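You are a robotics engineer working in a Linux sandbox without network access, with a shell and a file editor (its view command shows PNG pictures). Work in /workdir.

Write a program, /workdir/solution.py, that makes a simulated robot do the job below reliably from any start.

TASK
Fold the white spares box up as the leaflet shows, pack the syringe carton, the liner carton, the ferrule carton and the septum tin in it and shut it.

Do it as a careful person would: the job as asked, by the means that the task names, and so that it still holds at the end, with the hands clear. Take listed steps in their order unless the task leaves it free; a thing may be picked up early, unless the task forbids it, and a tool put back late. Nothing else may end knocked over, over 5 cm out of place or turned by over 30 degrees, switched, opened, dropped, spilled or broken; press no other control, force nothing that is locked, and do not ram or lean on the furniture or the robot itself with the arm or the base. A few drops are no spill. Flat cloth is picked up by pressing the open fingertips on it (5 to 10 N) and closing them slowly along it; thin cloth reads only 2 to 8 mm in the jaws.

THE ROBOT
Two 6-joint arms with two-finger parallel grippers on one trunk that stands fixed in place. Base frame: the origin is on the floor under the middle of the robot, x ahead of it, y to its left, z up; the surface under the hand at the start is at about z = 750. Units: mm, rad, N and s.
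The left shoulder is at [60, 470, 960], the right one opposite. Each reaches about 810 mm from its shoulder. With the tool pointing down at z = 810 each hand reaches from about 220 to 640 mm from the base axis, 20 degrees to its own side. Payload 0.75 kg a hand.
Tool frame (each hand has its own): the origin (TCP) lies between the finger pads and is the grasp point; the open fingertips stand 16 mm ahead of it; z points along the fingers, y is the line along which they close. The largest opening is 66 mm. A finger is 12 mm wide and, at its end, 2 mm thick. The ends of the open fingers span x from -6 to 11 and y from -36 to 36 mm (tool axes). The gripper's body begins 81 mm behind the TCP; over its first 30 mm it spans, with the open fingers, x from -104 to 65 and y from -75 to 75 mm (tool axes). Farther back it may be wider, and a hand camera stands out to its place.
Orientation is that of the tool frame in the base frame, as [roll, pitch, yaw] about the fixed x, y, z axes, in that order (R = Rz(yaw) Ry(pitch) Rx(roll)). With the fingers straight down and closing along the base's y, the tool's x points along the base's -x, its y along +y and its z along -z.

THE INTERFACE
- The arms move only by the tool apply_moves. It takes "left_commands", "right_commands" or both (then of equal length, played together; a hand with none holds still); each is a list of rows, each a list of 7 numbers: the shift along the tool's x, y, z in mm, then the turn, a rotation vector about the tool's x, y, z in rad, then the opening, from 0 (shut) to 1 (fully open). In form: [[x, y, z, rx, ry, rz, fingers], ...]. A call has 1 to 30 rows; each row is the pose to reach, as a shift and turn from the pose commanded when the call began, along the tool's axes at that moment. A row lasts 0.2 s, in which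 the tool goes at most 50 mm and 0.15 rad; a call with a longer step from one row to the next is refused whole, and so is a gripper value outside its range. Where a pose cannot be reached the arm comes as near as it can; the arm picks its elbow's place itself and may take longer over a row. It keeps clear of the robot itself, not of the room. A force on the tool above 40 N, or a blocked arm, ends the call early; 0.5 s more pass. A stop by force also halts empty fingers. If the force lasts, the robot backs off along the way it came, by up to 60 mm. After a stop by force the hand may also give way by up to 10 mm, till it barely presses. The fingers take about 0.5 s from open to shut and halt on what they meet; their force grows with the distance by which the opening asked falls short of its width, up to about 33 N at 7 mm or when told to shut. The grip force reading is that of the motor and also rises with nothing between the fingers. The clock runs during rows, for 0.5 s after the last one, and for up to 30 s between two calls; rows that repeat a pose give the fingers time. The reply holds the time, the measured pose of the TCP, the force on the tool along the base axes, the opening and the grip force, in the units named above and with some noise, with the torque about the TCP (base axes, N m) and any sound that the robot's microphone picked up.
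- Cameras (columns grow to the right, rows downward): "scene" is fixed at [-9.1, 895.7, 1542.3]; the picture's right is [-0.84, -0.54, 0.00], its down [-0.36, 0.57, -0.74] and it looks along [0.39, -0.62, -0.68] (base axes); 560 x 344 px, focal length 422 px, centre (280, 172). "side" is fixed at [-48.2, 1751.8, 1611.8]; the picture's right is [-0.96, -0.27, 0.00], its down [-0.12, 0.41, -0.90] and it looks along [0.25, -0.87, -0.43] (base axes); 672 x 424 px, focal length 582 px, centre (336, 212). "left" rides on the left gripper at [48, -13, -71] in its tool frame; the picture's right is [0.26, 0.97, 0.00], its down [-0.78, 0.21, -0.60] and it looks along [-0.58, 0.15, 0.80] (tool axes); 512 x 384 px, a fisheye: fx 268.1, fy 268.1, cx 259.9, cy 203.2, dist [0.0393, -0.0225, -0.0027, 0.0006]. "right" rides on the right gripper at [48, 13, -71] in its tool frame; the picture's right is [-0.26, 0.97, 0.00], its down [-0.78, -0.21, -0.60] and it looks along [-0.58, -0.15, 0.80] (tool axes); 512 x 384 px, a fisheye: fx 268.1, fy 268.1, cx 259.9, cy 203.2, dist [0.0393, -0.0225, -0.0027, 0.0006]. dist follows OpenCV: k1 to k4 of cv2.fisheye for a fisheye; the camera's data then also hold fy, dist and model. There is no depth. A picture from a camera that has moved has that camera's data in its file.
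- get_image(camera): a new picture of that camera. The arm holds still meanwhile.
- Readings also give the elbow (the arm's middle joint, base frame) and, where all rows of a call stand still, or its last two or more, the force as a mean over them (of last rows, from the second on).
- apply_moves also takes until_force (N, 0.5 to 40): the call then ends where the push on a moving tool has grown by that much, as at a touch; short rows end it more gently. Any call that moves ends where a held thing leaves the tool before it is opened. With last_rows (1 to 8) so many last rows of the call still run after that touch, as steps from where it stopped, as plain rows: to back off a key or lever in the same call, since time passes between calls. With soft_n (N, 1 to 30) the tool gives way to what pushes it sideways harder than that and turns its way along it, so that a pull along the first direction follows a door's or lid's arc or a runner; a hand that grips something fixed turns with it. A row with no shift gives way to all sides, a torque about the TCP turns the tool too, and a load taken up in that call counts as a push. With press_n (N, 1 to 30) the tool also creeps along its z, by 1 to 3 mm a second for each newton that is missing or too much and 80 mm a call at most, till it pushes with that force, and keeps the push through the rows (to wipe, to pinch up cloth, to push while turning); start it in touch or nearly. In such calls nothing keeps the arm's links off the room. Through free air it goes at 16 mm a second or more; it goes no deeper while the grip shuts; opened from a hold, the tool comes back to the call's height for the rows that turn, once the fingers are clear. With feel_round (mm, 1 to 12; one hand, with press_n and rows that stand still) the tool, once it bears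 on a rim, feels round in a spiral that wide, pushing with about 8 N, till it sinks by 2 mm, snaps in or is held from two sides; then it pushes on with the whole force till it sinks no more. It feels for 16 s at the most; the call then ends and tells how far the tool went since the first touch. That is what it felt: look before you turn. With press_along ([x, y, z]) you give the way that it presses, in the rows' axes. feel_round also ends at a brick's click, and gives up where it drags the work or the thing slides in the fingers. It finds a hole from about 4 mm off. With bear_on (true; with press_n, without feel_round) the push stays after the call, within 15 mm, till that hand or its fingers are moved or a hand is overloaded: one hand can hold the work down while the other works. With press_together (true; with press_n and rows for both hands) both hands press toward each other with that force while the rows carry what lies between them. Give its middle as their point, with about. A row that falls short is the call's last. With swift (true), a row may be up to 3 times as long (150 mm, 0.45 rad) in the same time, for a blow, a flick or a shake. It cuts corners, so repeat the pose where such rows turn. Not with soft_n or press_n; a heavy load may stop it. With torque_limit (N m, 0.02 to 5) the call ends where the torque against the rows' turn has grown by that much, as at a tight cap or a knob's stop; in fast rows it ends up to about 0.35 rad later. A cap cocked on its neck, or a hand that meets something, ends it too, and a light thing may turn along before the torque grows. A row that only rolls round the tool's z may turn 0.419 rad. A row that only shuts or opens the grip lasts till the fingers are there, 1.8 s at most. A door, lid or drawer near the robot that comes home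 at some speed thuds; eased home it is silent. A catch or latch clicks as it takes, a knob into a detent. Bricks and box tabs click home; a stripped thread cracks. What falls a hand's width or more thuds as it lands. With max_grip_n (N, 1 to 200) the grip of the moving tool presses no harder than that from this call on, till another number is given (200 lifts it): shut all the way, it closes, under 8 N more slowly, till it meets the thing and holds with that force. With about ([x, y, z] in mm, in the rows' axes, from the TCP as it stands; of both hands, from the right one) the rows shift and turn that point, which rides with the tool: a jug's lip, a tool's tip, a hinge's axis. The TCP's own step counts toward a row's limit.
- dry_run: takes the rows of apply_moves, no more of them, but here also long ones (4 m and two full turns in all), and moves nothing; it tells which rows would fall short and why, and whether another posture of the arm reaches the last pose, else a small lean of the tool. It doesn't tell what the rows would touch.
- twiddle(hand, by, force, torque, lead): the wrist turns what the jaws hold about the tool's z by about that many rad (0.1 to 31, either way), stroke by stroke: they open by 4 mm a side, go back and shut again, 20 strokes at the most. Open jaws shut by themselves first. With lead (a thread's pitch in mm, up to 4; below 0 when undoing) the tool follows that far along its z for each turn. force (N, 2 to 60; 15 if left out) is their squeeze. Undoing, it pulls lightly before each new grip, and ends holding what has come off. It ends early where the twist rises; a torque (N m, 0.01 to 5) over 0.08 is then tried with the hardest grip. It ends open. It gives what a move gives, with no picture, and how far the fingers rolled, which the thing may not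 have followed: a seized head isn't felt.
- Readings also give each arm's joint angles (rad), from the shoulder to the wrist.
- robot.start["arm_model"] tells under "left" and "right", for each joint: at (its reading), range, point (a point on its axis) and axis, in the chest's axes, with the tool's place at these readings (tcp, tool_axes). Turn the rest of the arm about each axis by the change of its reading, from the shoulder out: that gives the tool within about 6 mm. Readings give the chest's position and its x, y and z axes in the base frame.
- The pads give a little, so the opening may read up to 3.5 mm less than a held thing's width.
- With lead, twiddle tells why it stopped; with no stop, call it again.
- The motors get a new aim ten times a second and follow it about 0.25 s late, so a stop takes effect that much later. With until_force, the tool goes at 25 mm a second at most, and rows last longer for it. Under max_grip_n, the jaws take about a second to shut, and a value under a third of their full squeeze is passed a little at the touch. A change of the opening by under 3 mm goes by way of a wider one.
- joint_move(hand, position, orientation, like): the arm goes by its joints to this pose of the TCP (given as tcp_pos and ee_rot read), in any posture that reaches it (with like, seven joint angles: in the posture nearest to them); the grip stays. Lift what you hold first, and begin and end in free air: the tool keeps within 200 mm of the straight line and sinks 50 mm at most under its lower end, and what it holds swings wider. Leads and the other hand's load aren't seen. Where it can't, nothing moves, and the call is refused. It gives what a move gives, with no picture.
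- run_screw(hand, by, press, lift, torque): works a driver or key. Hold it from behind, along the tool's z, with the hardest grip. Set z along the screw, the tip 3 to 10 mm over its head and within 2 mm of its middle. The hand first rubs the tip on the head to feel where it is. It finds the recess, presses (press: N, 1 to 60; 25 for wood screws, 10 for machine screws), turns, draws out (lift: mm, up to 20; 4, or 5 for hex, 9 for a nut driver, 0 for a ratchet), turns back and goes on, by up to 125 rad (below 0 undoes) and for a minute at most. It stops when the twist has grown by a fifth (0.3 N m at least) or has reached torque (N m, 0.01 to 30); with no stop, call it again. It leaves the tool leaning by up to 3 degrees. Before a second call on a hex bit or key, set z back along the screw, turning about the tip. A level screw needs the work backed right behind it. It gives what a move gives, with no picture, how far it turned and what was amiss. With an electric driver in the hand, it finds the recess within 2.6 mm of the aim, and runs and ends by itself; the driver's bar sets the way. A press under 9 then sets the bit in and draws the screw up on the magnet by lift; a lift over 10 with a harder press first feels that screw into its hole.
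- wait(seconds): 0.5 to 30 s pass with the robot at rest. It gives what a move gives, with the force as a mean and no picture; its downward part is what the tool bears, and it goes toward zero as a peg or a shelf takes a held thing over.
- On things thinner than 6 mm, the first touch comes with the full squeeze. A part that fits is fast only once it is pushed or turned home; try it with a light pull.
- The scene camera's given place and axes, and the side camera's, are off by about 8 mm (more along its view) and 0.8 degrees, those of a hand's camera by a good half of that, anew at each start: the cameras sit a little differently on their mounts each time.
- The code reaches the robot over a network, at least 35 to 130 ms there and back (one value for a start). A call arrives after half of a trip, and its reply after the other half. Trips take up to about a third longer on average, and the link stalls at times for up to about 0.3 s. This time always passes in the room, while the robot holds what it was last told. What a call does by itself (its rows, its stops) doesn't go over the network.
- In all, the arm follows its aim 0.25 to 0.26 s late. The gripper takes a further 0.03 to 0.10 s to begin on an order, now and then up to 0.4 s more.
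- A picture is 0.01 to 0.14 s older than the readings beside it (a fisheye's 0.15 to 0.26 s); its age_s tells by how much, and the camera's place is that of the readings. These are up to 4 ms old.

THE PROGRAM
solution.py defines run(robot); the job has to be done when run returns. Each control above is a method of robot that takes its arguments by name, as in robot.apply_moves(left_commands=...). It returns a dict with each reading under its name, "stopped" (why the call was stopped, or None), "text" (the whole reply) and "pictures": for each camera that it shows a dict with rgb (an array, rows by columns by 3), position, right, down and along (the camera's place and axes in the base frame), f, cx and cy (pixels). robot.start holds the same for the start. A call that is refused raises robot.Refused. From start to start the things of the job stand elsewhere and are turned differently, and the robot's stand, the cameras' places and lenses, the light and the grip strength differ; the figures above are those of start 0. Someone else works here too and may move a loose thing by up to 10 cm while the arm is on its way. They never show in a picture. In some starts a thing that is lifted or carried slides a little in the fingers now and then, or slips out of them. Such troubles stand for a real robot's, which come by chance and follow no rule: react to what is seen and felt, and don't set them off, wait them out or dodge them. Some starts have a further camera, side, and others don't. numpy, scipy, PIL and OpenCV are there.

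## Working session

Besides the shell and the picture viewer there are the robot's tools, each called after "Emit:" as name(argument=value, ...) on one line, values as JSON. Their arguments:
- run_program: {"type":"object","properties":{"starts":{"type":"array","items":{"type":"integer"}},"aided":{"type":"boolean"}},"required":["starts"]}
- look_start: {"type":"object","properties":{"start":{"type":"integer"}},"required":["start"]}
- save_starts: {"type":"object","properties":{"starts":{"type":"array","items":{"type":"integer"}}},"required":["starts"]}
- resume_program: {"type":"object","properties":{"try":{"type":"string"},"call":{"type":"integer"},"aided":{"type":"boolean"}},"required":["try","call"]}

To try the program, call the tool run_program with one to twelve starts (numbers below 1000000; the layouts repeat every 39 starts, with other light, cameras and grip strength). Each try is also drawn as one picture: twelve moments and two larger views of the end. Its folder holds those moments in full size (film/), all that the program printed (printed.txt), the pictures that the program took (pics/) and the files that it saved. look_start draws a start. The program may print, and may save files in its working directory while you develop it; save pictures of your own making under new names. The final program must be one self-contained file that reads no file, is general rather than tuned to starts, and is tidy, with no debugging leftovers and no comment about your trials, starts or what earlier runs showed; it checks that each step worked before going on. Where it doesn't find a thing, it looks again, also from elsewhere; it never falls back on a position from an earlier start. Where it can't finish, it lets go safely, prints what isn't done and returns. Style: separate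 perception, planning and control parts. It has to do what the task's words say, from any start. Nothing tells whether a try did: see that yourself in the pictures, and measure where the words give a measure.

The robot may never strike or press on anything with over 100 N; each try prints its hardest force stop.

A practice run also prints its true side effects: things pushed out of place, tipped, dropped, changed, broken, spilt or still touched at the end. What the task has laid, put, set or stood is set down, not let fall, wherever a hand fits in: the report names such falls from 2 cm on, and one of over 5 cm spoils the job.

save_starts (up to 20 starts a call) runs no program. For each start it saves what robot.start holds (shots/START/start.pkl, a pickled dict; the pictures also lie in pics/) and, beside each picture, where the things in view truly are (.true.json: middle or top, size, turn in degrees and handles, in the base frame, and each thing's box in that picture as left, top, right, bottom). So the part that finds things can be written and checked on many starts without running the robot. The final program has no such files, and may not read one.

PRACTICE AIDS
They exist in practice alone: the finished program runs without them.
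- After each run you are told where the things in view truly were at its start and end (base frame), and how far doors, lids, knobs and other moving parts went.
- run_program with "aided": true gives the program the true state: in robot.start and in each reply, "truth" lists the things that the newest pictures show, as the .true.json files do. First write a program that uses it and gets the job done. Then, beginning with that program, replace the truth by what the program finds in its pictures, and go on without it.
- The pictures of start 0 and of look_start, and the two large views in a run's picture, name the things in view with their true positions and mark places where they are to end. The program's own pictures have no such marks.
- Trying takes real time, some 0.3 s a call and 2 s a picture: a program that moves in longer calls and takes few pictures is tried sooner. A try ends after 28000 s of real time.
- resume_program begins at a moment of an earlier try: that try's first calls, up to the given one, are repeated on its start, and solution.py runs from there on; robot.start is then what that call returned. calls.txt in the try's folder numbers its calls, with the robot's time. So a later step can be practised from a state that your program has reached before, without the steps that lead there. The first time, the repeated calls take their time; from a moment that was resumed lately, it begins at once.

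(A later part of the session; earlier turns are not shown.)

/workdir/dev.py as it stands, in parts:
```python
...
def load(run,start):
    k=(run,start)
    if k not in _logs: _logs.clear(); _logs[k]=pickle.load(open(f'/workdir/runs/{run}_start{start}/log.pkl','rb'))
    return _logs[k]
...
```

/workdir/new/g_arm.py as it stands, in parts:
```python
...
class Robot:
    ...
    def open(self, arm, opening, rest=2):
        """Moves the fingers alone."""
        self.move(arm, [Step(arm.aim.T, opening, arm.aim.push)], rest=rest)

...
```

```bash
cd /workdir; SKIP='go jump let_go wait' HIDE='lb rb' ./tq 095 348 215 420 | cut -c1-125; grep -E 'Trying|Trouble|TROUBLE' runs/095_start348/more.txt | cut -c1-120 | uniq -c
```

```text
215 take L(97,0,40 w2 g21 F9) @466,347,0,y-15 
216 slide L(74,-2,41 w2 g21 F-4) @442,327,1,y-1 sr82
217 release L(97,2,42 w22 F-6) R(-116,-716,210 w66 F0) 
218 release L(105,0,101 w22 F-7) 
220 SEE slide l 28 0.88 d(3,7,y1)
222 SEE take l 18 0.93 d(3,7,y1)
223 take L(57,-87,42 w26 F5) 
224 take L(56,-88,41 w2 g21 F5) 
225 roll L(87,-41,38 w2 g21 F4) @452,334,1,y-6 sr83 rf158
227 roll L(58,-79,42 w2 g20 F0) sr82 rf82
228 release L(58,-80,42 w22 F3) 
229 release L(65,-83,104 w22 F-6) 
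231 SEE look_at_ear l 21 0.90 d(3,7,y1) rf82/82
233 SEE take l 9 0.71 d(4,7,y1)
234 take L(-96,-116,38 w26 F5) R(-52,-735,208 w66 F0) 
235 take L(-95,-116,38 w2 g21 F7) @455,337,1,y-7 sl83 lf0
236 roll L(-55,-81,41 w2 g20 F7) @447,344,1,y-1 sl86 lf82
237 roll L(-87,-42,38 w3 g21 F9) @443,343,0,y-3 sl87 lf158
239 roll L(-55,-80,44 w2 g21 F3) @448,345,2,y-1 sl82 b1 lf82
240 release L(-55,-80,44 w22 F2) sl83 b0
241 release L(-63,-79,103 w22 F-8) 
243 SEE look_at_ear l 27 0.89 d(3,7,y1) lf90/82!!
STATE ears call 243 448s cpu 42 real 740
245 SEE take l 28 0.96 d(3,8,y1)
246 take L(96,0,39 w26 F4) R(-122,-735,208 w66 F-0) 
247 take L(96,1,38 w2 g22 F8) sr83
248 slide L(35,-28,42 w2 g21 F-6) @389,333,3,y-11 
249 release L(97,-0,44 w22 F-6) R(63,-723,210 w66 F0) 
250 release L(104,-0,103 w22 F-6) 
252 SEE slide l 32 0.93 d(3,7,y1)
255 SEE slip_under r 20 0.89 d(2,5,y1)
256 slip_unde L(7,1,131 w65 F-3) R(-56,-181,28 w66 F7) 
258 SEE take l 16 0.87 d(2,5,y1)
259 take L(-93,-1,43 w26 F6) 
260 take L(-93,-0,43 w2 g21 F14) @393,333,0,y-11 
261 slip_unde L(-96,0,71 w2 g21 F-12) @390,335,17,y-10 sl76
262 slip_unde R(-55,-154,28 w66 F6) 
263 slip_unde L(-94,-0,43 w2 g21 F17) @392,333,0,y-10 sl84 f6 t3 i2
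264 release L(-96,1,40 w22 F6) @392,334,3,y-11 f3 t2 b1
265 release L(-103,-0,98 w22 F-9) 
267 pin_floor L(-24,13,10 w20 F4) 
268 pin_floor L(-25,13,6 w19 F21) @392,335,0,y-11 f6 t3 b0
269 raise_par R(-56,-123,91 w29 F2) f51 t8 i7
271 raise_par R(-59,-153,58 w50 F-8) f26 t1 i1
272 raise_par R(-57,-190,91 w50 F-7) 
273 unpin_flo L(-26,14,81 w20 F-8) @389,335,1,y-11 sl83 f25
275 SEE see l 22 0.89 d(3,6,y1) f26/25
277 SEE see r 28 0.94 d(2,7,y1) f25/25
281 SEE take l 27 0.94 d(2,6,y1)
282 take L(95,-1,40 w26 F5) R(66,-721,208 w66 F-1) wr0
283 take L(94,-1,39 w2 g21 F4) 
284 slide L(108,-73,39 w2 g21 F4) @387,263,1,y-11 
285 release L(95,1,38 w22 F3) R(53,-646,208 w66 F-1) 
286 release L(103,-1,99 w22 F-6) 
288 SEE slide l 28 0.91 d(3,5,y1)
290 SEE see l 24 0.85 d(5,5,y1) f-14/25?!!
292 SEE see r 26 0.95 d(4,5,y1) f25/25
294 pin_floor L(-26,11,9 w21 F5) 
295 pin_floor L(-25,12,7 w20 F23) 
297 approach_ R(-54,-154,54 w57 F5) 
298 raise_par R(-54,-100,103 w29 F2) sl82 sr82 f70 t5 i4 lf86 rf86
300 raise_par R(-56,-140,83 w39 F-7) f43 t2 i2
301 raise_par R(-55,-176,117 w39 F-6) f37 t1 i1
302 unpin_flo L(-26,13,81 w20 F-9) @384,264,0,y-11 f36
304 SEE see l 24 0.87 d(3,6,y1) f36/36
306 SEE see r 27 0.95 d(3,7,y1) f36/36
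308 pin_floor L(-25,13,9 w20 F5) 
309 pin_floor L(-25,13,7 w19 F23) 
311 approach_ R(-54,-149,70 w50 F5) 
312 raise_par R(-54,-99,105 w28 F2) sr81 f73 t4 i3
314 raise_par R(-54,-140,86 w39 F-8) f44 t2 i2
315 raise_par R(-52,-175,119 w39 F-6) f40 t1 i1
316 unpin_flo L(-25,13,83 w20 F-7) @380,265,0,y-11 f39
318 SEE see l 24 0.80 d(4,6,y1) f36/39
320 SEE see r 26 0.94 d(4,6,y0) f39/39
323 SEE take l 21 0.89 d(2,6,y0)
324 take L(96,2,37 w26 F4) R(70,-647,211 w66 F-0) 
325 take L(95,2,36 w2 g21 F7) sr82
326 slide L(110,-22,39 w2 g21 F1) @389,240,2,y-11 sr81
327 release L(97,-1,38 w22 F2) R(49,-626,211 w66 F-1) 
328 release L(106,-2,100 w22 F-8) 
330 SEE slide l 29 0.91 d(3,6,y1)
332 SEE see l 24 0.91 d(2,6,y1) f49/39?!!
334 SEE see r 26 0.92 d(2,6,y1) f39/39
336 pin_floor L(-26,11,10 w20 F5) 
337 pin_floor L(-26,11,6 w19 F16) 
339 approach_ R(-55,-146,74 w48 F5) 
340 sweep R(-54,-23,75 w27 F16) sl80 sr80 f95 t51 i28 lf120 rf126
341 insist f94 t52 i29 rf123
342 insist sl81 i31 lf121 rf124
343 sweep R(-54,-26,71 w25 F13) sr81 i32 lf120
344 unpin_flo L(-23,11,83 w19 F-7) sl82 i34
346 shut_wall L(48,-67,61 w56 F4) R(-55,-28,69 w25 F13) sl83 sr83 f93 t50 i40 lf121
347 shut_wall L(49,-65,58 w51 g2 F28) t45 i48 lf120
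348 insist L(50,-64,58 w42 F6) R(-53,-29,68 w27 F1) @390,236,0,y-12 sl84 sr84 STOP (left hand): force at 44 N (the re
Trying again to lock the front wall: stopped in row 4 (left hand): the force on the tool passed its limit at 44 N (the readin
358 SEE see l 30 0.88 d(3,6,y0) f55/53 t52/28!! i21/24 rf87/93!!
360 SEE see l 28 0.84 d(3,6,y0) f46/53!! t42/28!! i51/24!! rf87/93!!
362 SEE see r 15 0.90 d(3,7,y1) f52/53 t42/28!! i49/24!! rf87/93!!
365 SEE take l 22 0.91 d(2,6,y1) t43/28!! i53/24!! rf86/93!!
366 take L(95,-1,37 w26 F3) R(77,-640,211 w66 F-2) @398,255,0,y-14 f53 t28 i24 rf93 lf90 sr83
367 take L(95,-2,36 w2 g21 F3) sl83 sr82
368 slide L(91,-21,38 w2 g21 F-2) @387,234,1,y-11 sr81
369 release L(95,-1,37 w22 F-1) R(47,-619,210 w66 F-2) 
370 release L(107,0,99 w22 F-7) 
372 SEE slide l 27 0.85 d(4,5,y1) t44/28!! i55/24!! rf86/93!!
374 SEE see l 30 0.88 d(3,5,y0) f48/53?!! t42/28?!! i49/24!! rf87/93!!
376 SEE see r 15 0.89 d(3,6,y0) f51/53 t44/28!! i49/24!! rf87/93!!
378 pin_floor L(-25,12,10 w20 F5) 
379 pin_floor L(-25,11,7 w19 F21) R(-54,-219,112 w66 F3) f52
381 approach_ R(-55,-77,92 w28 F5) f63 t36 i30
382 sweep R(-54,-28,65 w26 F13) sl84 sr87 f91 t53 i45 lf97 rf114
383 insist i47
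384 insist sr88 i48
385 insist R(-54,-28,59 w25 F13) sr89 i54 lf96 rf111
386 sweep R(-54,-33,58 w25 F12) sl85 sr90 f87 t62 i50 lf90 rf103
387 unpin_flo L(-24,12,82 w20 F-7) f86 t63 i48
389 shut_wall L(49,-66,61 w56 F6) sl86 t70 i42 lf89 rf102 sr91
390 shut_wall L(46,-66,39 w50 F6) sl87 t71 i50 b-1 rf97
391 insist L(45,-68,25 w44 F5) R(-56,-34,56 w25 F11) sl88 sr88 f88 t84 i53 b-2 rf89
392 insist @384,232,2,y-10 sl89 sr89 f87 t87 i49
393 shut_wall L(49,-65,28 w42 g2 F4) R(-55,-46,81 w28 F-6) @381,232,0,y-8 f88 t86 i48 b0 lf90 rf90
394 shut_wall L(47,-79,21 w21 g21 F5) @382,229,0,y-10 sl90 sr90 f89 t94 i67
395 press_hom L(45,-78,26 w19 g16 F-6) @381,231,3,y-11 t87 i77 b2
396 beside L(48,-81,22 w19 g16 F8) @383,228,0,y-11 sl89 sr89 t86 i78 b0
397 press_hom R(-54,-47,59 w27 F10) i79
399 beside t85 i80
400 press_hom t84 i81
402 beside i82
403 press_hom R(-54,-47,58 w25 F18) 
404 beside t83 i83
406 press_hom i84
407 beside t82
409 press_hom R(-53,-47,58 w23 F25) i85
411 latch L(48,-83,22 w16 g20 F10) R(-56,-111,114 w28 F-5) sl88 sr88 t80 i88
412 release L(49,-84,21 w40 F5) @381,217,0,y-11 f87 t74 i69 lf89 rf89
413 release L(78,-78,92 w40 F-1) @406,228,0,y-7 sl84 sr83 f53 t53 i50 lf88 rf88
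415 SEE see l 19 0.79 d(-1,6,y-0) f59/53!! t47/53!! i50/50 sr110/83?!!
417 SEE see r 15 0.82 d(2,6,y1) f53/53 t48/53!! i52/50 sr111/83!!
419 pin_floor L(-26,10,11 w20 F5) 
420 pin_floor L(-26,10,7 w19 F19) 
      1 Trying again to fold a side up: stopped in row 2 (left hand): the force on the tool passed its limit at 40 N (the readin
      1 Trying again to lock the front wall: stopped in row 4 (left hand): the force on the tool passed its limit at 44 N (the r
      1 Trying again to lock the front wall: stopped in row 4 (left hand): the force on the tool passed its limit at 40 N (the r
      1 Trouble in front: could not lock the front wall
      3 Trying again to move the box: no hold on side_r
      1 Trouble in front: could not move the box
      1 TROUBLE gave up front
```

```bash
cd /workdir; SKIP='jump let_go wait' HIDE='' ./tq 095 313 120 172 | cut -c1-130 | grep -v -E ' pinch | go ' | tail -28; grep -A1 -B1 'out of reach' runs/095_start314/more.txt | head -4 | cut -c1-500; python3 - <<'E'
import pickle,numpy as np
L=pickle.load(open('/workdir/runs/095_start314/log.pkl','rb'))
for n in (81,82,104,105): print(n,L[n][2]['left_joint angles'],L[n][2]['left_tcp_pos'],[l for l in L[n][2]['text'].split('\n') if 'reach' in l])
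print({s:[(j['range']) for j in L[0][2]['arm_model'][s]['joints']] for s in ('left',)} if 'joints' in L[0][2]['arm_model']['left'] else L[0][2]['arm_model']['left'])
E
cat new/b_kin.py
```

```text
133 SEE take l 13 0.79 d(-2,7,y-1) sr79/83!! rf-0/-5!! rb0/-6!!
134 take L(100,-1,37 w26 F4) R(-117,-680,212 w66 F0) 
135 take L(99,-1,35 w2 g33 F4) @452,294,0,y-1 sr79
136 slide L(87,32,42 w2 g33 F-5) @441,327,4,y0 sr78 wr1
137 release L(99,-0,42 w22 F-5) R(-114,-710,211 w66 F0) @441,327,1,y0 
138 release L(113,0,102 w22 F-7) 
140 SEE slide l 21 0.82 d(2,5,y-0) rf-0/-5!! rb0/-6!!
142 SEE take l 13 0.85 d(1,4,y-0) rf-0/-5?!! rb0/-6!!
143 take L(-96,117,40 w26 F6) R(-111,-711,211 w66 F0) 
144 take L(-97,118,39 w2 g33 F6) sl80 lb0
145 roll L(-58,80,46 w2 g32 F3) @436,321,0,y-4 lf-2 lb84
146 roll L(-86,39,41 w2 g32 F10) sl81 lb160
148 roll L(-58,79,46 w2 g33 F-3) lb84 sl80
149 release L(-58,79,46 w22 F-2) 
150 release L(-68,80,104 w22 F-8) 
152 SEE look_at_ear l 19 0.81 d(2,5,y0) lb84/84 rf-0/-5!! rb-0/-6!!
154 SEE take l 10 0.73 d(-2,5,y0) rf-0/-5!! rb-0/-6!!
155 take L(98,117,36 w26 F4) R(-57,-710,210 w66 F-1) 
156 take L(97,117,35 w2 g33 F4) @433,320,1,y-4 sr79 rb-1
157 roll L(59,81,41 w2 g33 F7) @439,314,0,y0 sr82 rb83
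158 roll L(90,39,41 w2 g33 F4) @446,305,2,y3 sr80 f1 b-2 l-1 rb156
160 roll L(61,79,47 w2 g33 F-5) sr79 b-1 l0 rb80
161 release L(61,79,47 w22 F-4) b0
162 release L(73,79,106 w22 F-7) 
164 SEE look_at_ear l 14 0.88 d(1,5,y0) rf-0/-5!! rb80/80
Trying again to turn an ear in: the left arm has no room for the move
172 SEE look_at_ear l 16 0.88 d(2,4,y1) rf-2/-5
Trying again to turn an ear in: the left arm has no room for the move
82 133s bend<fold_side L(77,-0.2,40.4 w9.7 g25 F10) | 391,298,0,y-15 sr=92 
Trying again to fold a side up: left hand out of reach, approached as far as the arm can: row 11 (row 11: the arm can't take that pose from this posture; short by 2.0 mm and 0.07 rad)
83 134s let_go<until L(71,-1.4,34.5 w29.6 g0 F-8) | 368,308,1,y-18 sr=44 
--
81 [0.401, 0.874, 0.0, 1.112, 0.087, 1.422, -1.447] [504.4, 262.1, 793.4] []
82 [0.48, 0.405, 0.0, 2.121, -1.347, 0.127, 0.021] [475.8, 281.3, 802.0] ["left hand out of reach, approached as far as the arm can: row 11 (row 11: the arm can't take that pose from this posture; short by 2.0 mm and 0.07 rad)"]
104 [0.398, 0.929, 0.0, 1.035, 0.089, 1.452, -1.456] [513.1, 260.5, 785.9] []
105 [0.469, 0.483, 0.0, 2.065, -1.23, 0.126, -0.108] [484.2, 281.0, 780.2] ["left hand out of reach, approached as far as the arm can: row 11 (row 11: the arm can't take that pose from this posture; short by 2.0 mm and 0.07 rad)"]
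{'at': [0.89186, 0.22078, 0.0, 1.33989, 0.00035, 1.59488, 0.89012], 'range': [[-3.05433, 3.05433], [-1.81514, 1.22173], [0.0, 0.0], [0.03491, 3.10669], [-3.05433, 3.05433], [-1.8326, 2.19911], [-3.05433, 3.05433]], 'point': [[60.0, 470.0, -48.0], [60.0, 470.0, 0.0], [60.0, 470.0, 0.0], [137.7, 373.6, 279.7], [263.3, 218.0, 281.7], [326.1, 140.2, 282.7], [325.2, 141.3, 178.0]], 'axis': [[0.0, 0.0, -1.0], [0.7783, 0.6279, 0.0], [0.0, 0.0, 0.0], [0.7783, 0.6279, 0.0], [-0.6279, 0.7782, -0.0102], [0.7783, 0.6279, -0.0004], [0.0091, -0.0107, 0.9999]], 'slides': [False, False, False, False, False, False, False], 'tcp': [324.4, 142.3, 83.0], 'tool_axes': [[-1.0, 0.001, 0.0083], [0.0011, 0.9999, 0.0107], [-0.0083, 0.0107, -0.9999]]}


# =====================================================================================
# Kinematics of one arm
# =====================================================================================

UPPER_ARM, ELBOW_OFFSET, FOREARM, WRIST_TO_TCP = 300.0, 60.0, 300.0, 199.8
TIP = 16.0          # the fingertips' place along the tool's z
FULL_OPENING = 66.0


def _ry(a):
    c, s = np.cos(a), np.sin(a)
    return np.array([[c, 0, s], [0, 1, 0], [-s, 0, c]])


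def _rz(a):
    c, s = np.cos(a), np.sin(a)
    return np.array([[c, -s, 0], [s, c, 0], [0, 0, 1]])


class Chain:
    """Six joints (rad): waist, shoulder, elbow, forearm roll, wrist pitch, wrist roll."""

    USED = [0, 1, 3, 4, 5, 6]

    def __init__(self, start, side):
        model = start["arm_model"][side]
        self.shoulder = np.add(start["chest position"], model["point"][1])
        self.limits = np.array(model["range"])[self.USED]
        mirror = np.sign(model["axis"][0][2])
        self.sign = vec(mirror, 1, 1, mirror, 1, mirror)

    def frames(self, q):
        """Elbow, wrist and the turn of every link."""
        a = q * self.sign
        R0 = _rz(a[0])
        R1 = R0 @ _ry(a[1])
        R2 = R1 @ _ry(a[2])
        R3 = R2 @ _rz(a[3])
        R4 = R3 @ _ry(a[4])
        elbow = self.shoulder + R1 @ vec(ELBOW_OFFSET, 0, UPPER_ARM)
        return elbow, elbow + FOREARM * R2[:, 2], (R0, R1, R2, R3, R4, R4 @ _rz(a[5]))

    def forward(self, q):
        _, wrist, turns = self.frames(q)
        return pose(turns[5], wrist + WRIST_TO_TCP * turns[5][:, 2])

    def jacobian(self, q, point):
        """Speed of a point of the hand (3 rows) and of its turn (3 rows) for each joint."""
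        elbow, wrist, turns = self.frames(q)
        axes = np.array([R[:, k] for R, k in zip(turns, (2, 1, 1, 2, 1, 2))]) * self.sign[:, None]
        pivots = np.array([self.shoulder, self.shoulder, elbow, wrist, wrist, wrist])
        return np.vstack([np.cross(axes, point - pivots).T, axes.T])

    def inverse(self, T, near):
        """The joints for a pose, in the posture nearest to the given one; None out of reach."""
        w = T[:3, 3] - WRIST_TO_TCP * T[:3, 2] - self.shoulder
        heading, r = np.arctan2(w[1], w[0]), np.hypot(w[0], w[1])
        upper, d = np.hypot(UPPER_ARM, ELBOW_OFFSET), np.linalg.norm(w)
        if d > upper + FOREARM - 1:
            return None
        skew = np.arctan2(ELBOW_OFFSET, UPPER_ARM)
        shoulder = np.arctan2(r, w[2]) - np.arccos((upper**2 + d * d - FOREARM**2) / (2 * upper * d)) - skew
        elbow = np.arccos((d * d - upper**2 - FOREARM**2) / (2 * upper * FOREARM)) + skew
        M = (_rz(heading) @ _ry(shoulder + elbow)).T @ T[:3, :3]
        options = []
        for s in (1, -1):
            a = vec(heading, shoulder, elbow, np.arctan2(s * M[1, 2], s * M[0, 2]),
                    s * np.arccos(np.clip(M[2, 2], -1, 1)), np.arctan2(s * M[2, 1], -s * M[2, 0]))
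            q = a * self.sign
            options.append(near + (q - near + np.pi) % (2 * np.pi) - np.pi)
        return min(options, key=lambda q: np.abs(q - near).sum())

    def margin(self, q):
        """How far (rad) the joints keep from their limits."""
        if q is None:
            return -1.0
        return float(np.min(np.minimum(q - self.limits[:, 0], self.limits[:, 1] - q)))
```

```bash
cd /workdir; wc -l new/*.py; cat new/f_plan.py
```

```text
   147 new/a_geom.py
    79 new/b_kin.py
    91 new/c_model.py
   495 new/d_see.py
   135 new/e_bench.py
   355 new/f_plan.py
   228 new/g_arm.py
   195 new/h_work.py
   333 new/i_fold.py
   191 new/j_lid.py
   165 new/k_pack.py
    33 new/y_job.py
    99 new/z_dev.py
  2546 total


# =====================================================================================
# Planning: the tool's paths, and places for the box that both arms can work at
# =====================================================================================

TIP_MIDDLE = 2.6                    # the middle of the fingertips along the tool's x
INNER, MIDDLE, OUTER = -1, 0, 1     # which fingertip a point is meant for
DECK_X, DECK_Z = 192.0, 822.0       # front and top of the robot's own deck
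FREE_DEPTH = 372.0                  # from the bench's near edge to the leaflet and the glassware
BODY_POINTS = 25                    # the last so many of a hand's points lie on the gripper's body
SLANT = -48.0                       # the right hand's tilt at the front wall


class Step:
    """A pose for the tool to pass, with the fingers' opening in mm (None: as before).
    Where it bears on something, it is to push down with that many newtons."""

    def __init__(self, T, opening=None, push=0.0):
        self.T, self.opening, self.push = T, opening, push

    def raised(self, mm):
        return Step(pose(None, mm * Z) @ self.T, self.opening)

    def drawn_back(self, mm):
        return Step(self.T @ pose(None, -mm * Z), self.opening)


def xz(x, z):
    return vec(x, 0, z)


def tool_pose(point, along, closing, opening=0.0, finger=MIDDLE, flip=1):
    """The pose that has a fingertip at the point; the OUTER finger is the one on the closing axis' far side."""
    z = unit(along)
    y = flip * unit(np.asarray(closing, float) - z * (z @ closing))
    R = np.c_[np.cross(y, z), y, z]
    return pose(R, np.asarray(point, float) - R @ (TIP_MIDDLE, flip * finger * opening / 2, TIP))


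def spring_back(held):
    """The angle at which a crease comes to rest after it was held at an angle."""
    return 0.62 * max(held - 11.0, 0.0)


class Crease:
    """Paths in the plane across a level crease: x leads out along the flat flap and z up, from the hinge's axis.
    A tool with a positive tilt leans over the panel that the flap hangs on; lean tips it along the crease."""

    def __init__(self, floor, name, flip=1, along=0.0, lean=0.0):
        p = PANELS[name]
        across = np.cross(Z, p.outward)
        self.frame = floor @ pose(np.c_[p.outward, across, Z], p.hinge + along * across)
        self.name, self.length, self.flip, self.lean = name, p.length, flip, lean

    @staticmethod
    def on_flap(angle, r, outside=0.0):
        return xz(r * cos(angle) + outside * sin(angle), r * sin(angle) - outside * cos(angle))

    def tool(self, point, tilt, opening=0.0, finger=MIDDLE):
        along = xz(sin(tilt), -cos(tilt)) * cos(self.lean) + Y * sin(self.lean)
        return self.frame @ tool_pose(point, along, xz(cos(tilt), sin(tilt)), opening, finger, self.flip)

    def step(self, point, tilt, opening=0.0, finger=MIDDLE, push=0.0):
        return Step(self.tool(point, tilt, opening, finger), opening, push)

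    def fingertips(self, T, opening):
        """Where the inner and the outer fingertip of a tool's pose lie."""
        return apply(inv(self.frame) @ T, [(TIP_MIDDLE, k * self.flip * opening / 2, TIP) for k in (INNER, OUTER)])


class Grip:
    """A hold on a panel, given as the tool's pose in the blank's flat coordinates."""

    def __init__(self, floor, angles, name, held):
        self.floor, self.angles, self.name, self.held = floor, dict(angles), name, held

    @classmethod
    def at(cls, floor, angles, name, point, along, flip):
        return cls(floor, angles, name, tool_pose((*point, CARD / 2), (*along, 0), Z, flip=flip))

    @classmethod
    def taken(cls, floor, angles, name, T):
        return cls(floor, angles, name, inv(panel_poses(floor, angles)[name]) @ T)

    def step(self, angles=None, opening=0.0, push=0.0):
        return Step(panel_poses(self.floor, {**self.angles, **(angles or {})})[self.name] @ self.held, opening, push)

    def path(self, *keys, push=0.0):
        """Steps that take the folds from their angles through each set of new ones."""
        steps, last = [], self.angles
        for key in keys:
            count = int(max(abs(key[h] - last[h]) for h in key) / 9) + 1
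            steps += [self.step({**last, **{h: last[h] + t * (key[h] - last[h]) for h in key}}, 0.0, push)
                      for t in np.arange(1, count + 1) / count]
            last = {**last, **key}
        return steps


def grips_on(floor, angles, name):
    """The ways to hold an upright side, an ear, a wing or the raised lid's flap, each with its demerit."""
    panel = PANELS[name]
    s = np.sign(panel.hinge[0])
    if name.startswith("side"):
        ways = [((s * 130, 0), (-s * cos(lean), sin(lean)), abs(lean)) for lean in (0, -15, 15)]
    elif name.startswith("ear"):
        ways = [((s * 128.5, panel.hinge[1] + 39 * panel.outward[1]), (-s, 0), 0)]
    elif name.startswith("wing"):
        ways = [((s * 125.5, 256), (-s * sin(lean), -cos(lean)), abs(lean - 20)) for lean in (0, 10, 20, 30)]
    else:
        ways = [((0, 319), (sin(lean), -cos(lean)), abs(lean)) for lean in (0, -15, 15)]
    return [(Grip.at(floor, angles, name, point, along, flip), cost) for point, along, cost in ways for flip in (1, -1)]


def front_point(front, top, inner, r, outside=0.0):
    """A point of the inner wall, r from its hinge, in the plane across the front wall's crease."""
    return (Crease.on_flap(front, PANELS["front"].length) + Crease.on_flap(front + top, PANELS["top"].length)
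            + Crease.on_flap(front + top + inner, r, outside))


def hand_points(opening):
    """Points on the fingers and on the front of the gripper's body, in the tool's frame."""
    fingers = [(x, s * (opening / 2 + y), TIP - back) for s in (-1, 1)
               for x, y, back in ((TIP_MIDDLE, 1, 0), (0, 8, 20), (0, 12, 45), (0, 12, 70))]
    return np.array(fingers + [(x, y, -81) for x in (-104, -62, -20, 22, 65) for y in (-75, -38, 0, 38, 75)], float)


def box_points(poses, names=NAMES):
    """Points all over the box, or over some of its panels, some 20 mm apart."""
    points = []
    for name in names:
        panel = PANELS[name]
        low, high = panel.outline.min(0), panel.outline.max(0)
        grid = np.meshgrid(*[np.linspace(a, b, int((b - a) / 20) + 2) for a, b in zip(low, high)], [CARD / 2])
        points.append(apply(poses[name], np.stack(grid, -1).reshape(-1, 3)))
    return np.vstack(points)


class Workplace:
    """What stands round the box, and what follows from it for paths and places."""

    def __init__(self):
        self.edge, self.tray = DECK_X, None

    @property
    def far(self):
        return self.edge + FREE_DEPTH

    def has_room_at(self, point):
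        """Whether a point lies on the free part of the bench."""
        return self.edge - 25 < point[0] < self.far + 25 and -520 < point[1] < 660

    def level_at(self, point):
        return TRAY_FLOOR if self.tray.beyond([point]).max() < 0 else 0.0

    def clearance(self, arm, step):
        """How far the hand keeps from the deck, the bench, its own arm's foot and the things at the back."""
        p = apply(step.T, hand_points(step.opening or 0.0))
        deck = np.maximum(p[:, 0] - DECK_X, p[:, 2] - DECK_Z)
        foot = np.linalg.norm(p[:, :2] - arm.chain.shoulder[:2], axis=1) - 105
        back = max(self.far, self.tray.corners()[:, 0].max() + 5 if self.tray else 0) + 0.55 * (p[:, 2] - TABLE_Z) - p[:, 0]
        return min(deck.min(), foot.min(), back.min(), p[-BODY_POINTS:, 2].min() - TABLE_Z + 10)

    def ease(self, arm, steps):
        """How comfortably an arm follows a path: up to 1, and below 0 where it cannot."""
        q, joints, wrist = arm.posture(steps[0].T), np.pi, np.pi
        for step in steps:
            q = None if q is None else arm.eye.joints(step.T, q)
            if q is None:
                return -2.0
            joints, wrist = min(joints, arm.chain.margin(q), (q[2] - 0.35) / 2), min(wrist, abs(q[4]))
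        room = min(self.clearance(arm, step) for step in steps)
        return min((joints - 0.02) / 0.25, 0.3 + wrist / 0.4, room / 15, 1.0)

    def choose(self, arm, ways, path):
        """Of some ways, each with its demerit, the number of the one whose path suits the arm best."""
        merits = [self.ease(arm, path(way)) - cost / 100 for way, cost in ways]
        if max(merits) < -1:
            raise Trouble(f"the {arm.side} arm has no room for the move")
        return int(np.argmax(merits))

    def clear_of_tray(self, x, y, yaw, half_width, front, gap):
        """The first place from y on at which the box, reaching so far to its front, keeps a gap to the tray."""
        def footprint(y):
            return Patch(apply(flat_pose(x, y, 0, yaw), (0, (100 - front) / 2, 0)), yaw, (2 * half_width, 100 + front, 0))

        while self.tray and self.tray.gap(footprint(y)) < gap:
            y += 2.0
        return x, y, yaw

    def place_for_right_side(self, yaw):
        """The flat blank can be dragged, but not turned."""
        reach = box_points(panel_poses(flat_pose(0, 0, 0, yaw), {}))[:, 0].max()
        return self.clear_of_tray(min(min(self.edge + 170, 420) + max(yaw - 12, 0), self.far - reach - 5), 290, yaw, 130, 192, 10)

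    def place_for_left_side(self):
        return self.clear_of_tray(np.clip(self.edge + 175, 425, 440), 305, 0.0, 130, 192, 10)

    def place_for_ears(self):
        x = np.clip(self.edge + 165, 400, self.far - 148)
        return self.clear_of_tray(x, x - 110, 0.0, 110, 192, 10)

    def place_for_front(self, angle):
        """A place as near to the right arm as the tray allows, with the front wall at an angle."""
        x, front, gap = (382, 192, 32) if angle < 13 else (362, 85 + 26 / np.tan(np.radians(angle)), 8)
        return self.clear_of_tray(max(self.edge + 112, x), 235, -10.0, 93, front, gap)

    def place_for_lid(self):
        return self.clear_of_tray(np.clip(self.edge + 135, 390, self.far - 138), 225, -5.0, 93, 85, 12)

    def place_for_closing(self):
        return self.clear_of_tray(max(self.edge + 108, 345), 215, -5.0, 93, 85, 8)


def way_through_air(arm, target, obstacles):
    """Steps to a target with the joints turning evenly, lifted where the hand would come near the box or the bench."""
    q0, q1 = arm.q_aim, arm.posture(target.T)
    if arm.chain.margin(q1) < 0.01:
        raise Trouble(f"the {arm.side} arm cannot reach {target.T[:3, 3].round()}")
    count = int(max(np.abs(q1 - q0).max() / 0.12, np.linalg.norm(target.T[:3, 3] - arm.aim.T[:3, 3]) / 18)) + 1
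    poses = [arm.eye.tool(q0 + t * (q1 - q0)) for t in np.linspace(0, 1, count + 1)]
    hand, needed = hand_points(max(target.opening, arm.aim.opening)), []
    if arm.load is not None:
        hand = np.vstack([hand, arm.load])
    for T in poses:
        p = apply(T, hand)
        near = np.linalg.norm(p[:, None, :2] - obstacles[None, :, :2], axis=2) < 32
        below = np.where(near, obstacles[None, :, 2] + 14, TABLE_Z + 45).max(1, initial=TABLE_Z + 45)
        needed.append(T[2, 3] + (below - p[:, 2]).max())
    needed = ndimage.maximum_filter1d(needed, 3)
    heights = np.minimum(np.maximum.accumulate(needed), np.maximum.accumulate(needed[::-1])[::-1])
    return [Step(T, arm.aim.opening if k == 0 else target.opening).raised(max(h - T[2, 3], 0.0))
            for k, (T, h) in enumerate(zip(poses, heights))] + [target]


class Hold:
    """A way to hold a thing from above: across its width or its length, with the fingers tilted in their own plane,
    at its middle or so far from it."""

    def __init__(self, size, across, tilt, off=0.0):
        self.width, self.tilt = size[across], tilt
        turn = rot(Z, 0 if across else 90)
        along = turn @ xz(sin(tilt), -cos(tilt))
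        height = max(size[2] - 22, 4.5) + 4.8 * sin(abs(tilt))
        self.T = tool_pose(xz(off, height) + 8 * along * (1, 1, 0), along, turn @ Y)

    def step(self, patch, turn, opening):
        """The hold on a thing that lies as the patch does, or turned into itself."""
        return Step(patch.pose @ pose(rot(Z, turn)) @ self.T, opening)

    def around(self, patch, turn, gap):
        return self.step(patch, turn, min(self.width + 2 * gap, FULL_OPENING))


class Packing:
    """Where things are to go and how they are held, given the box and where the other things lie."""

    WALLS = [((0, -78), (183, 10)), ((-62, 78), (60, 8)), ((62, 78), (60, 8)), ((-92, 0), (4, 163)), ((92, 0), (4, 163))]
    FINGER = [(0, 2.4, 5), (8, 5.6, 7), (15, 8.5, 9), (30, 14.6, 13), (48, 19, 14), (70, 24, 15)]

    def __init__(self, bench, poses, others):
        self.bench, self.floor, self.others = bench, poses["floor"], others
        self.walls = [self.in_box(middle, 0, (*size, 55), 0.0) for middle, size in self.WALLS]
        self.inside = self.in_box((0, 2), 0, (180, 150, 55), 0.0)
        self.lid = box_points(poses, ("lid", "wing_l", "wing_r", "flap"))

    def in_box(self, middle, yaw, size, base=CARD):
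        return Patch(apply(self.floor, (*middle, 0)), yaw_of(self.floor) + yaw, size, base)

    def room(self, step):
        """How far the hand keeps from the box and the other things."""
        fingers = [(k * x, s * (step.opening / 2 + y), TIP - back) for back, y, x in self.FINGER for k in (-1, 0, 1) for s in (-1, 1)]
        points = apply(step.T, np.vstack([fingers, hand_points(step.opening)[-BODY_POINTS:]]))
        to_lid = np.linalg.norm(points[:, None] - self.lid, axis=2).min() - 14
        return min([to_lid] + [block.distance(points).min() for block in self.walls + self.others])

    def best_turn(self, arm, thing, hold, patch, gap):
        """Of the turns of a thing into itself the one that suits the arm best, after its merit."""
        def merit(turn):
            step = hold.around(patch, turn, gap)
            ease = self.bench.ease(arm, [step, step.raised(75)])
            return ease if ease < 0 else min(ease, 0.8 + min(self.room(step), 2) / 10)

        return max((merit(turn), turn) for turn in range(0, 360, 18 if thing.is_round else 180))

    def transfer(self, arm, thing, origin, goal):
        """The best way to take a thing to a goal: merit, hold, turn at the origin, turn at the goal."""
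        ways, ends = [], [(-25, 36), (25, -36)] if origin.size[0] > 120 else []
        for across in (1,) if thing.is_round or origin.size[0] > 56 else (1, 0):
            for tilt, off in [(tilt, 0) for tilt in (0, -10, 10, -20, 20, -30, 30, -40, 40)] + ends:
                hold = Hold(origin.size, across, tilt, off)
                taking, setting = self.best_turn(arm, thing, hold, origin, 6), self.best_turn(arm, thing, hold, goal, 2.5)
                ways.append((min(taking[0], setting[0]) - abs(tilt) / 100 - abs(off) / 150, hold, taking[1], setting[1]))
        return max(ways, key=lambda way: way[0])

    def slot(self, thing, size):
        """A thing's place in the box: its own slot, or the nearest free one, or else on top of the others."""
        shifts = sorted(itertools.product(range(-100, 101, 4), repeat=2), key=lambda d: np.hypot(*d))
        for shift in shifts:
            middle = np.add(thing.slot, shift)
            if np.all(np.abs(middle - (0, 9)) + np.divide(size[:2], 2) <= (77, 65)):
                patch = self.in_box(middle, 0, size)
                if all(patch.gap(other) > 1 for other in self.others):
                    return patch
        patch = self.in_box((0, 0), 0, size)
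        patch.base = max(other.base + other.size[2] for other in self.others if patch.gap(other) < 2)
        return patch

    def handover(self, arms, thing, origin):
        """A free place, on the tray or beside it, to which the one arm can bring a thing for the other, after its merit."""
        spots = itertools.product(np.arange(self.bench.edge + 40, 480, 15), range(-100, 141, 15), range(0, 180, 30))
        tray, best = self.bench.tray, (-np.inf, None)
        for x, y, yaw in sorted(spots, key=lambda s: np.hypot(s[0] - 330, 1.5 * (s[1] - 10))):
            spot = origin.at((x, y), yaw, self.bench.level_at((x, y, 0)))
            on_level = spot.corners()[:, 0].min() > self.bench.edge + 15 and (tray.holds(spot, 18) or tray.gap(spot) > 18)
            if on_level and all(spot.gap(other) > 16 for other in self.others) and self.inside.gap(spot) > 40:
                there = self.transfer(arms[0], thing, origin, spot)[0]
                merit = there if there < best[0] else min(there, self.transfer(arms[1], thing, spot, self.slot(thing, origin.size))[0])
                best = max(best, (merit, spot), key=lambda option: option[0])
                if merit > 0.45:
                    break
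        return best


class Closing:
    """Steps of both hands for shutting the lid, in the box's plane of symmetry."""

    def __init__(self, floor, angles):
        self.floor, self.slope = floor, angles["back"] + 0.75 * angles["lid"]

    def behind(self, y, z, tilt, finger=INNER):
        """The open left hand, one finger above the other; the lower one is the inner."""
        T = tool_pose((0, y, z), (0, -sin(tilt), -cos(tilt)), (0, -cos(tilt), sin(tilt)), FULL_OPENING, finger, -1)
        return Step(self.floor @ T, FULL_OPENING)

    def in_front(self, y, z, tilt=50, push=0.0):
        """The open right hand, its fingers abreast."""
        T = tool_pose((0, y, z), (0, sin(tilt), -cos(tilt)), X, flip=-1)
        return Step(self.floor @ T, FULL_OPENING, push)

    def on_flap(self, lid, flap, gap=0.0):
        T = panel_poses(pose(), {"back": 90, "lid": lid, "flap": flap})["flap"]
        outward = -T[:3, 2]
        return self.in_front(*(apply(T, (0, 318, 0)) + outward * (gap + 4.8 * abs(outward @ (0, cos(50), sin(50)))))[1:])

    def pushing_up(self):
        """The upper finger slides down the lid's back till the back wall stands; then the hand tips the lid over."""
        def under_lid(slope, r):
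            y, z = Crease.on_flap(slope, r, 4)[::2]
            return self.behind(81.5 + y, z, 55 if slope < 60 else 58, OUTER)

        start = self.slope - 10
        sliding = [under_lid(slope, r) for slope, r in ((60, 163), (72, 143)) if slope > start + 2]
        return ([under_lid(start - 4, 235), under_lid(start, 228), under_lid(start + 2, 188)] + sliding + [under_lid(85, 118)]
                + [self.behind(y, 35, tilt) for y, tilt in ((100, 58), (86, 58), (85, 48), (85, 39))])
```

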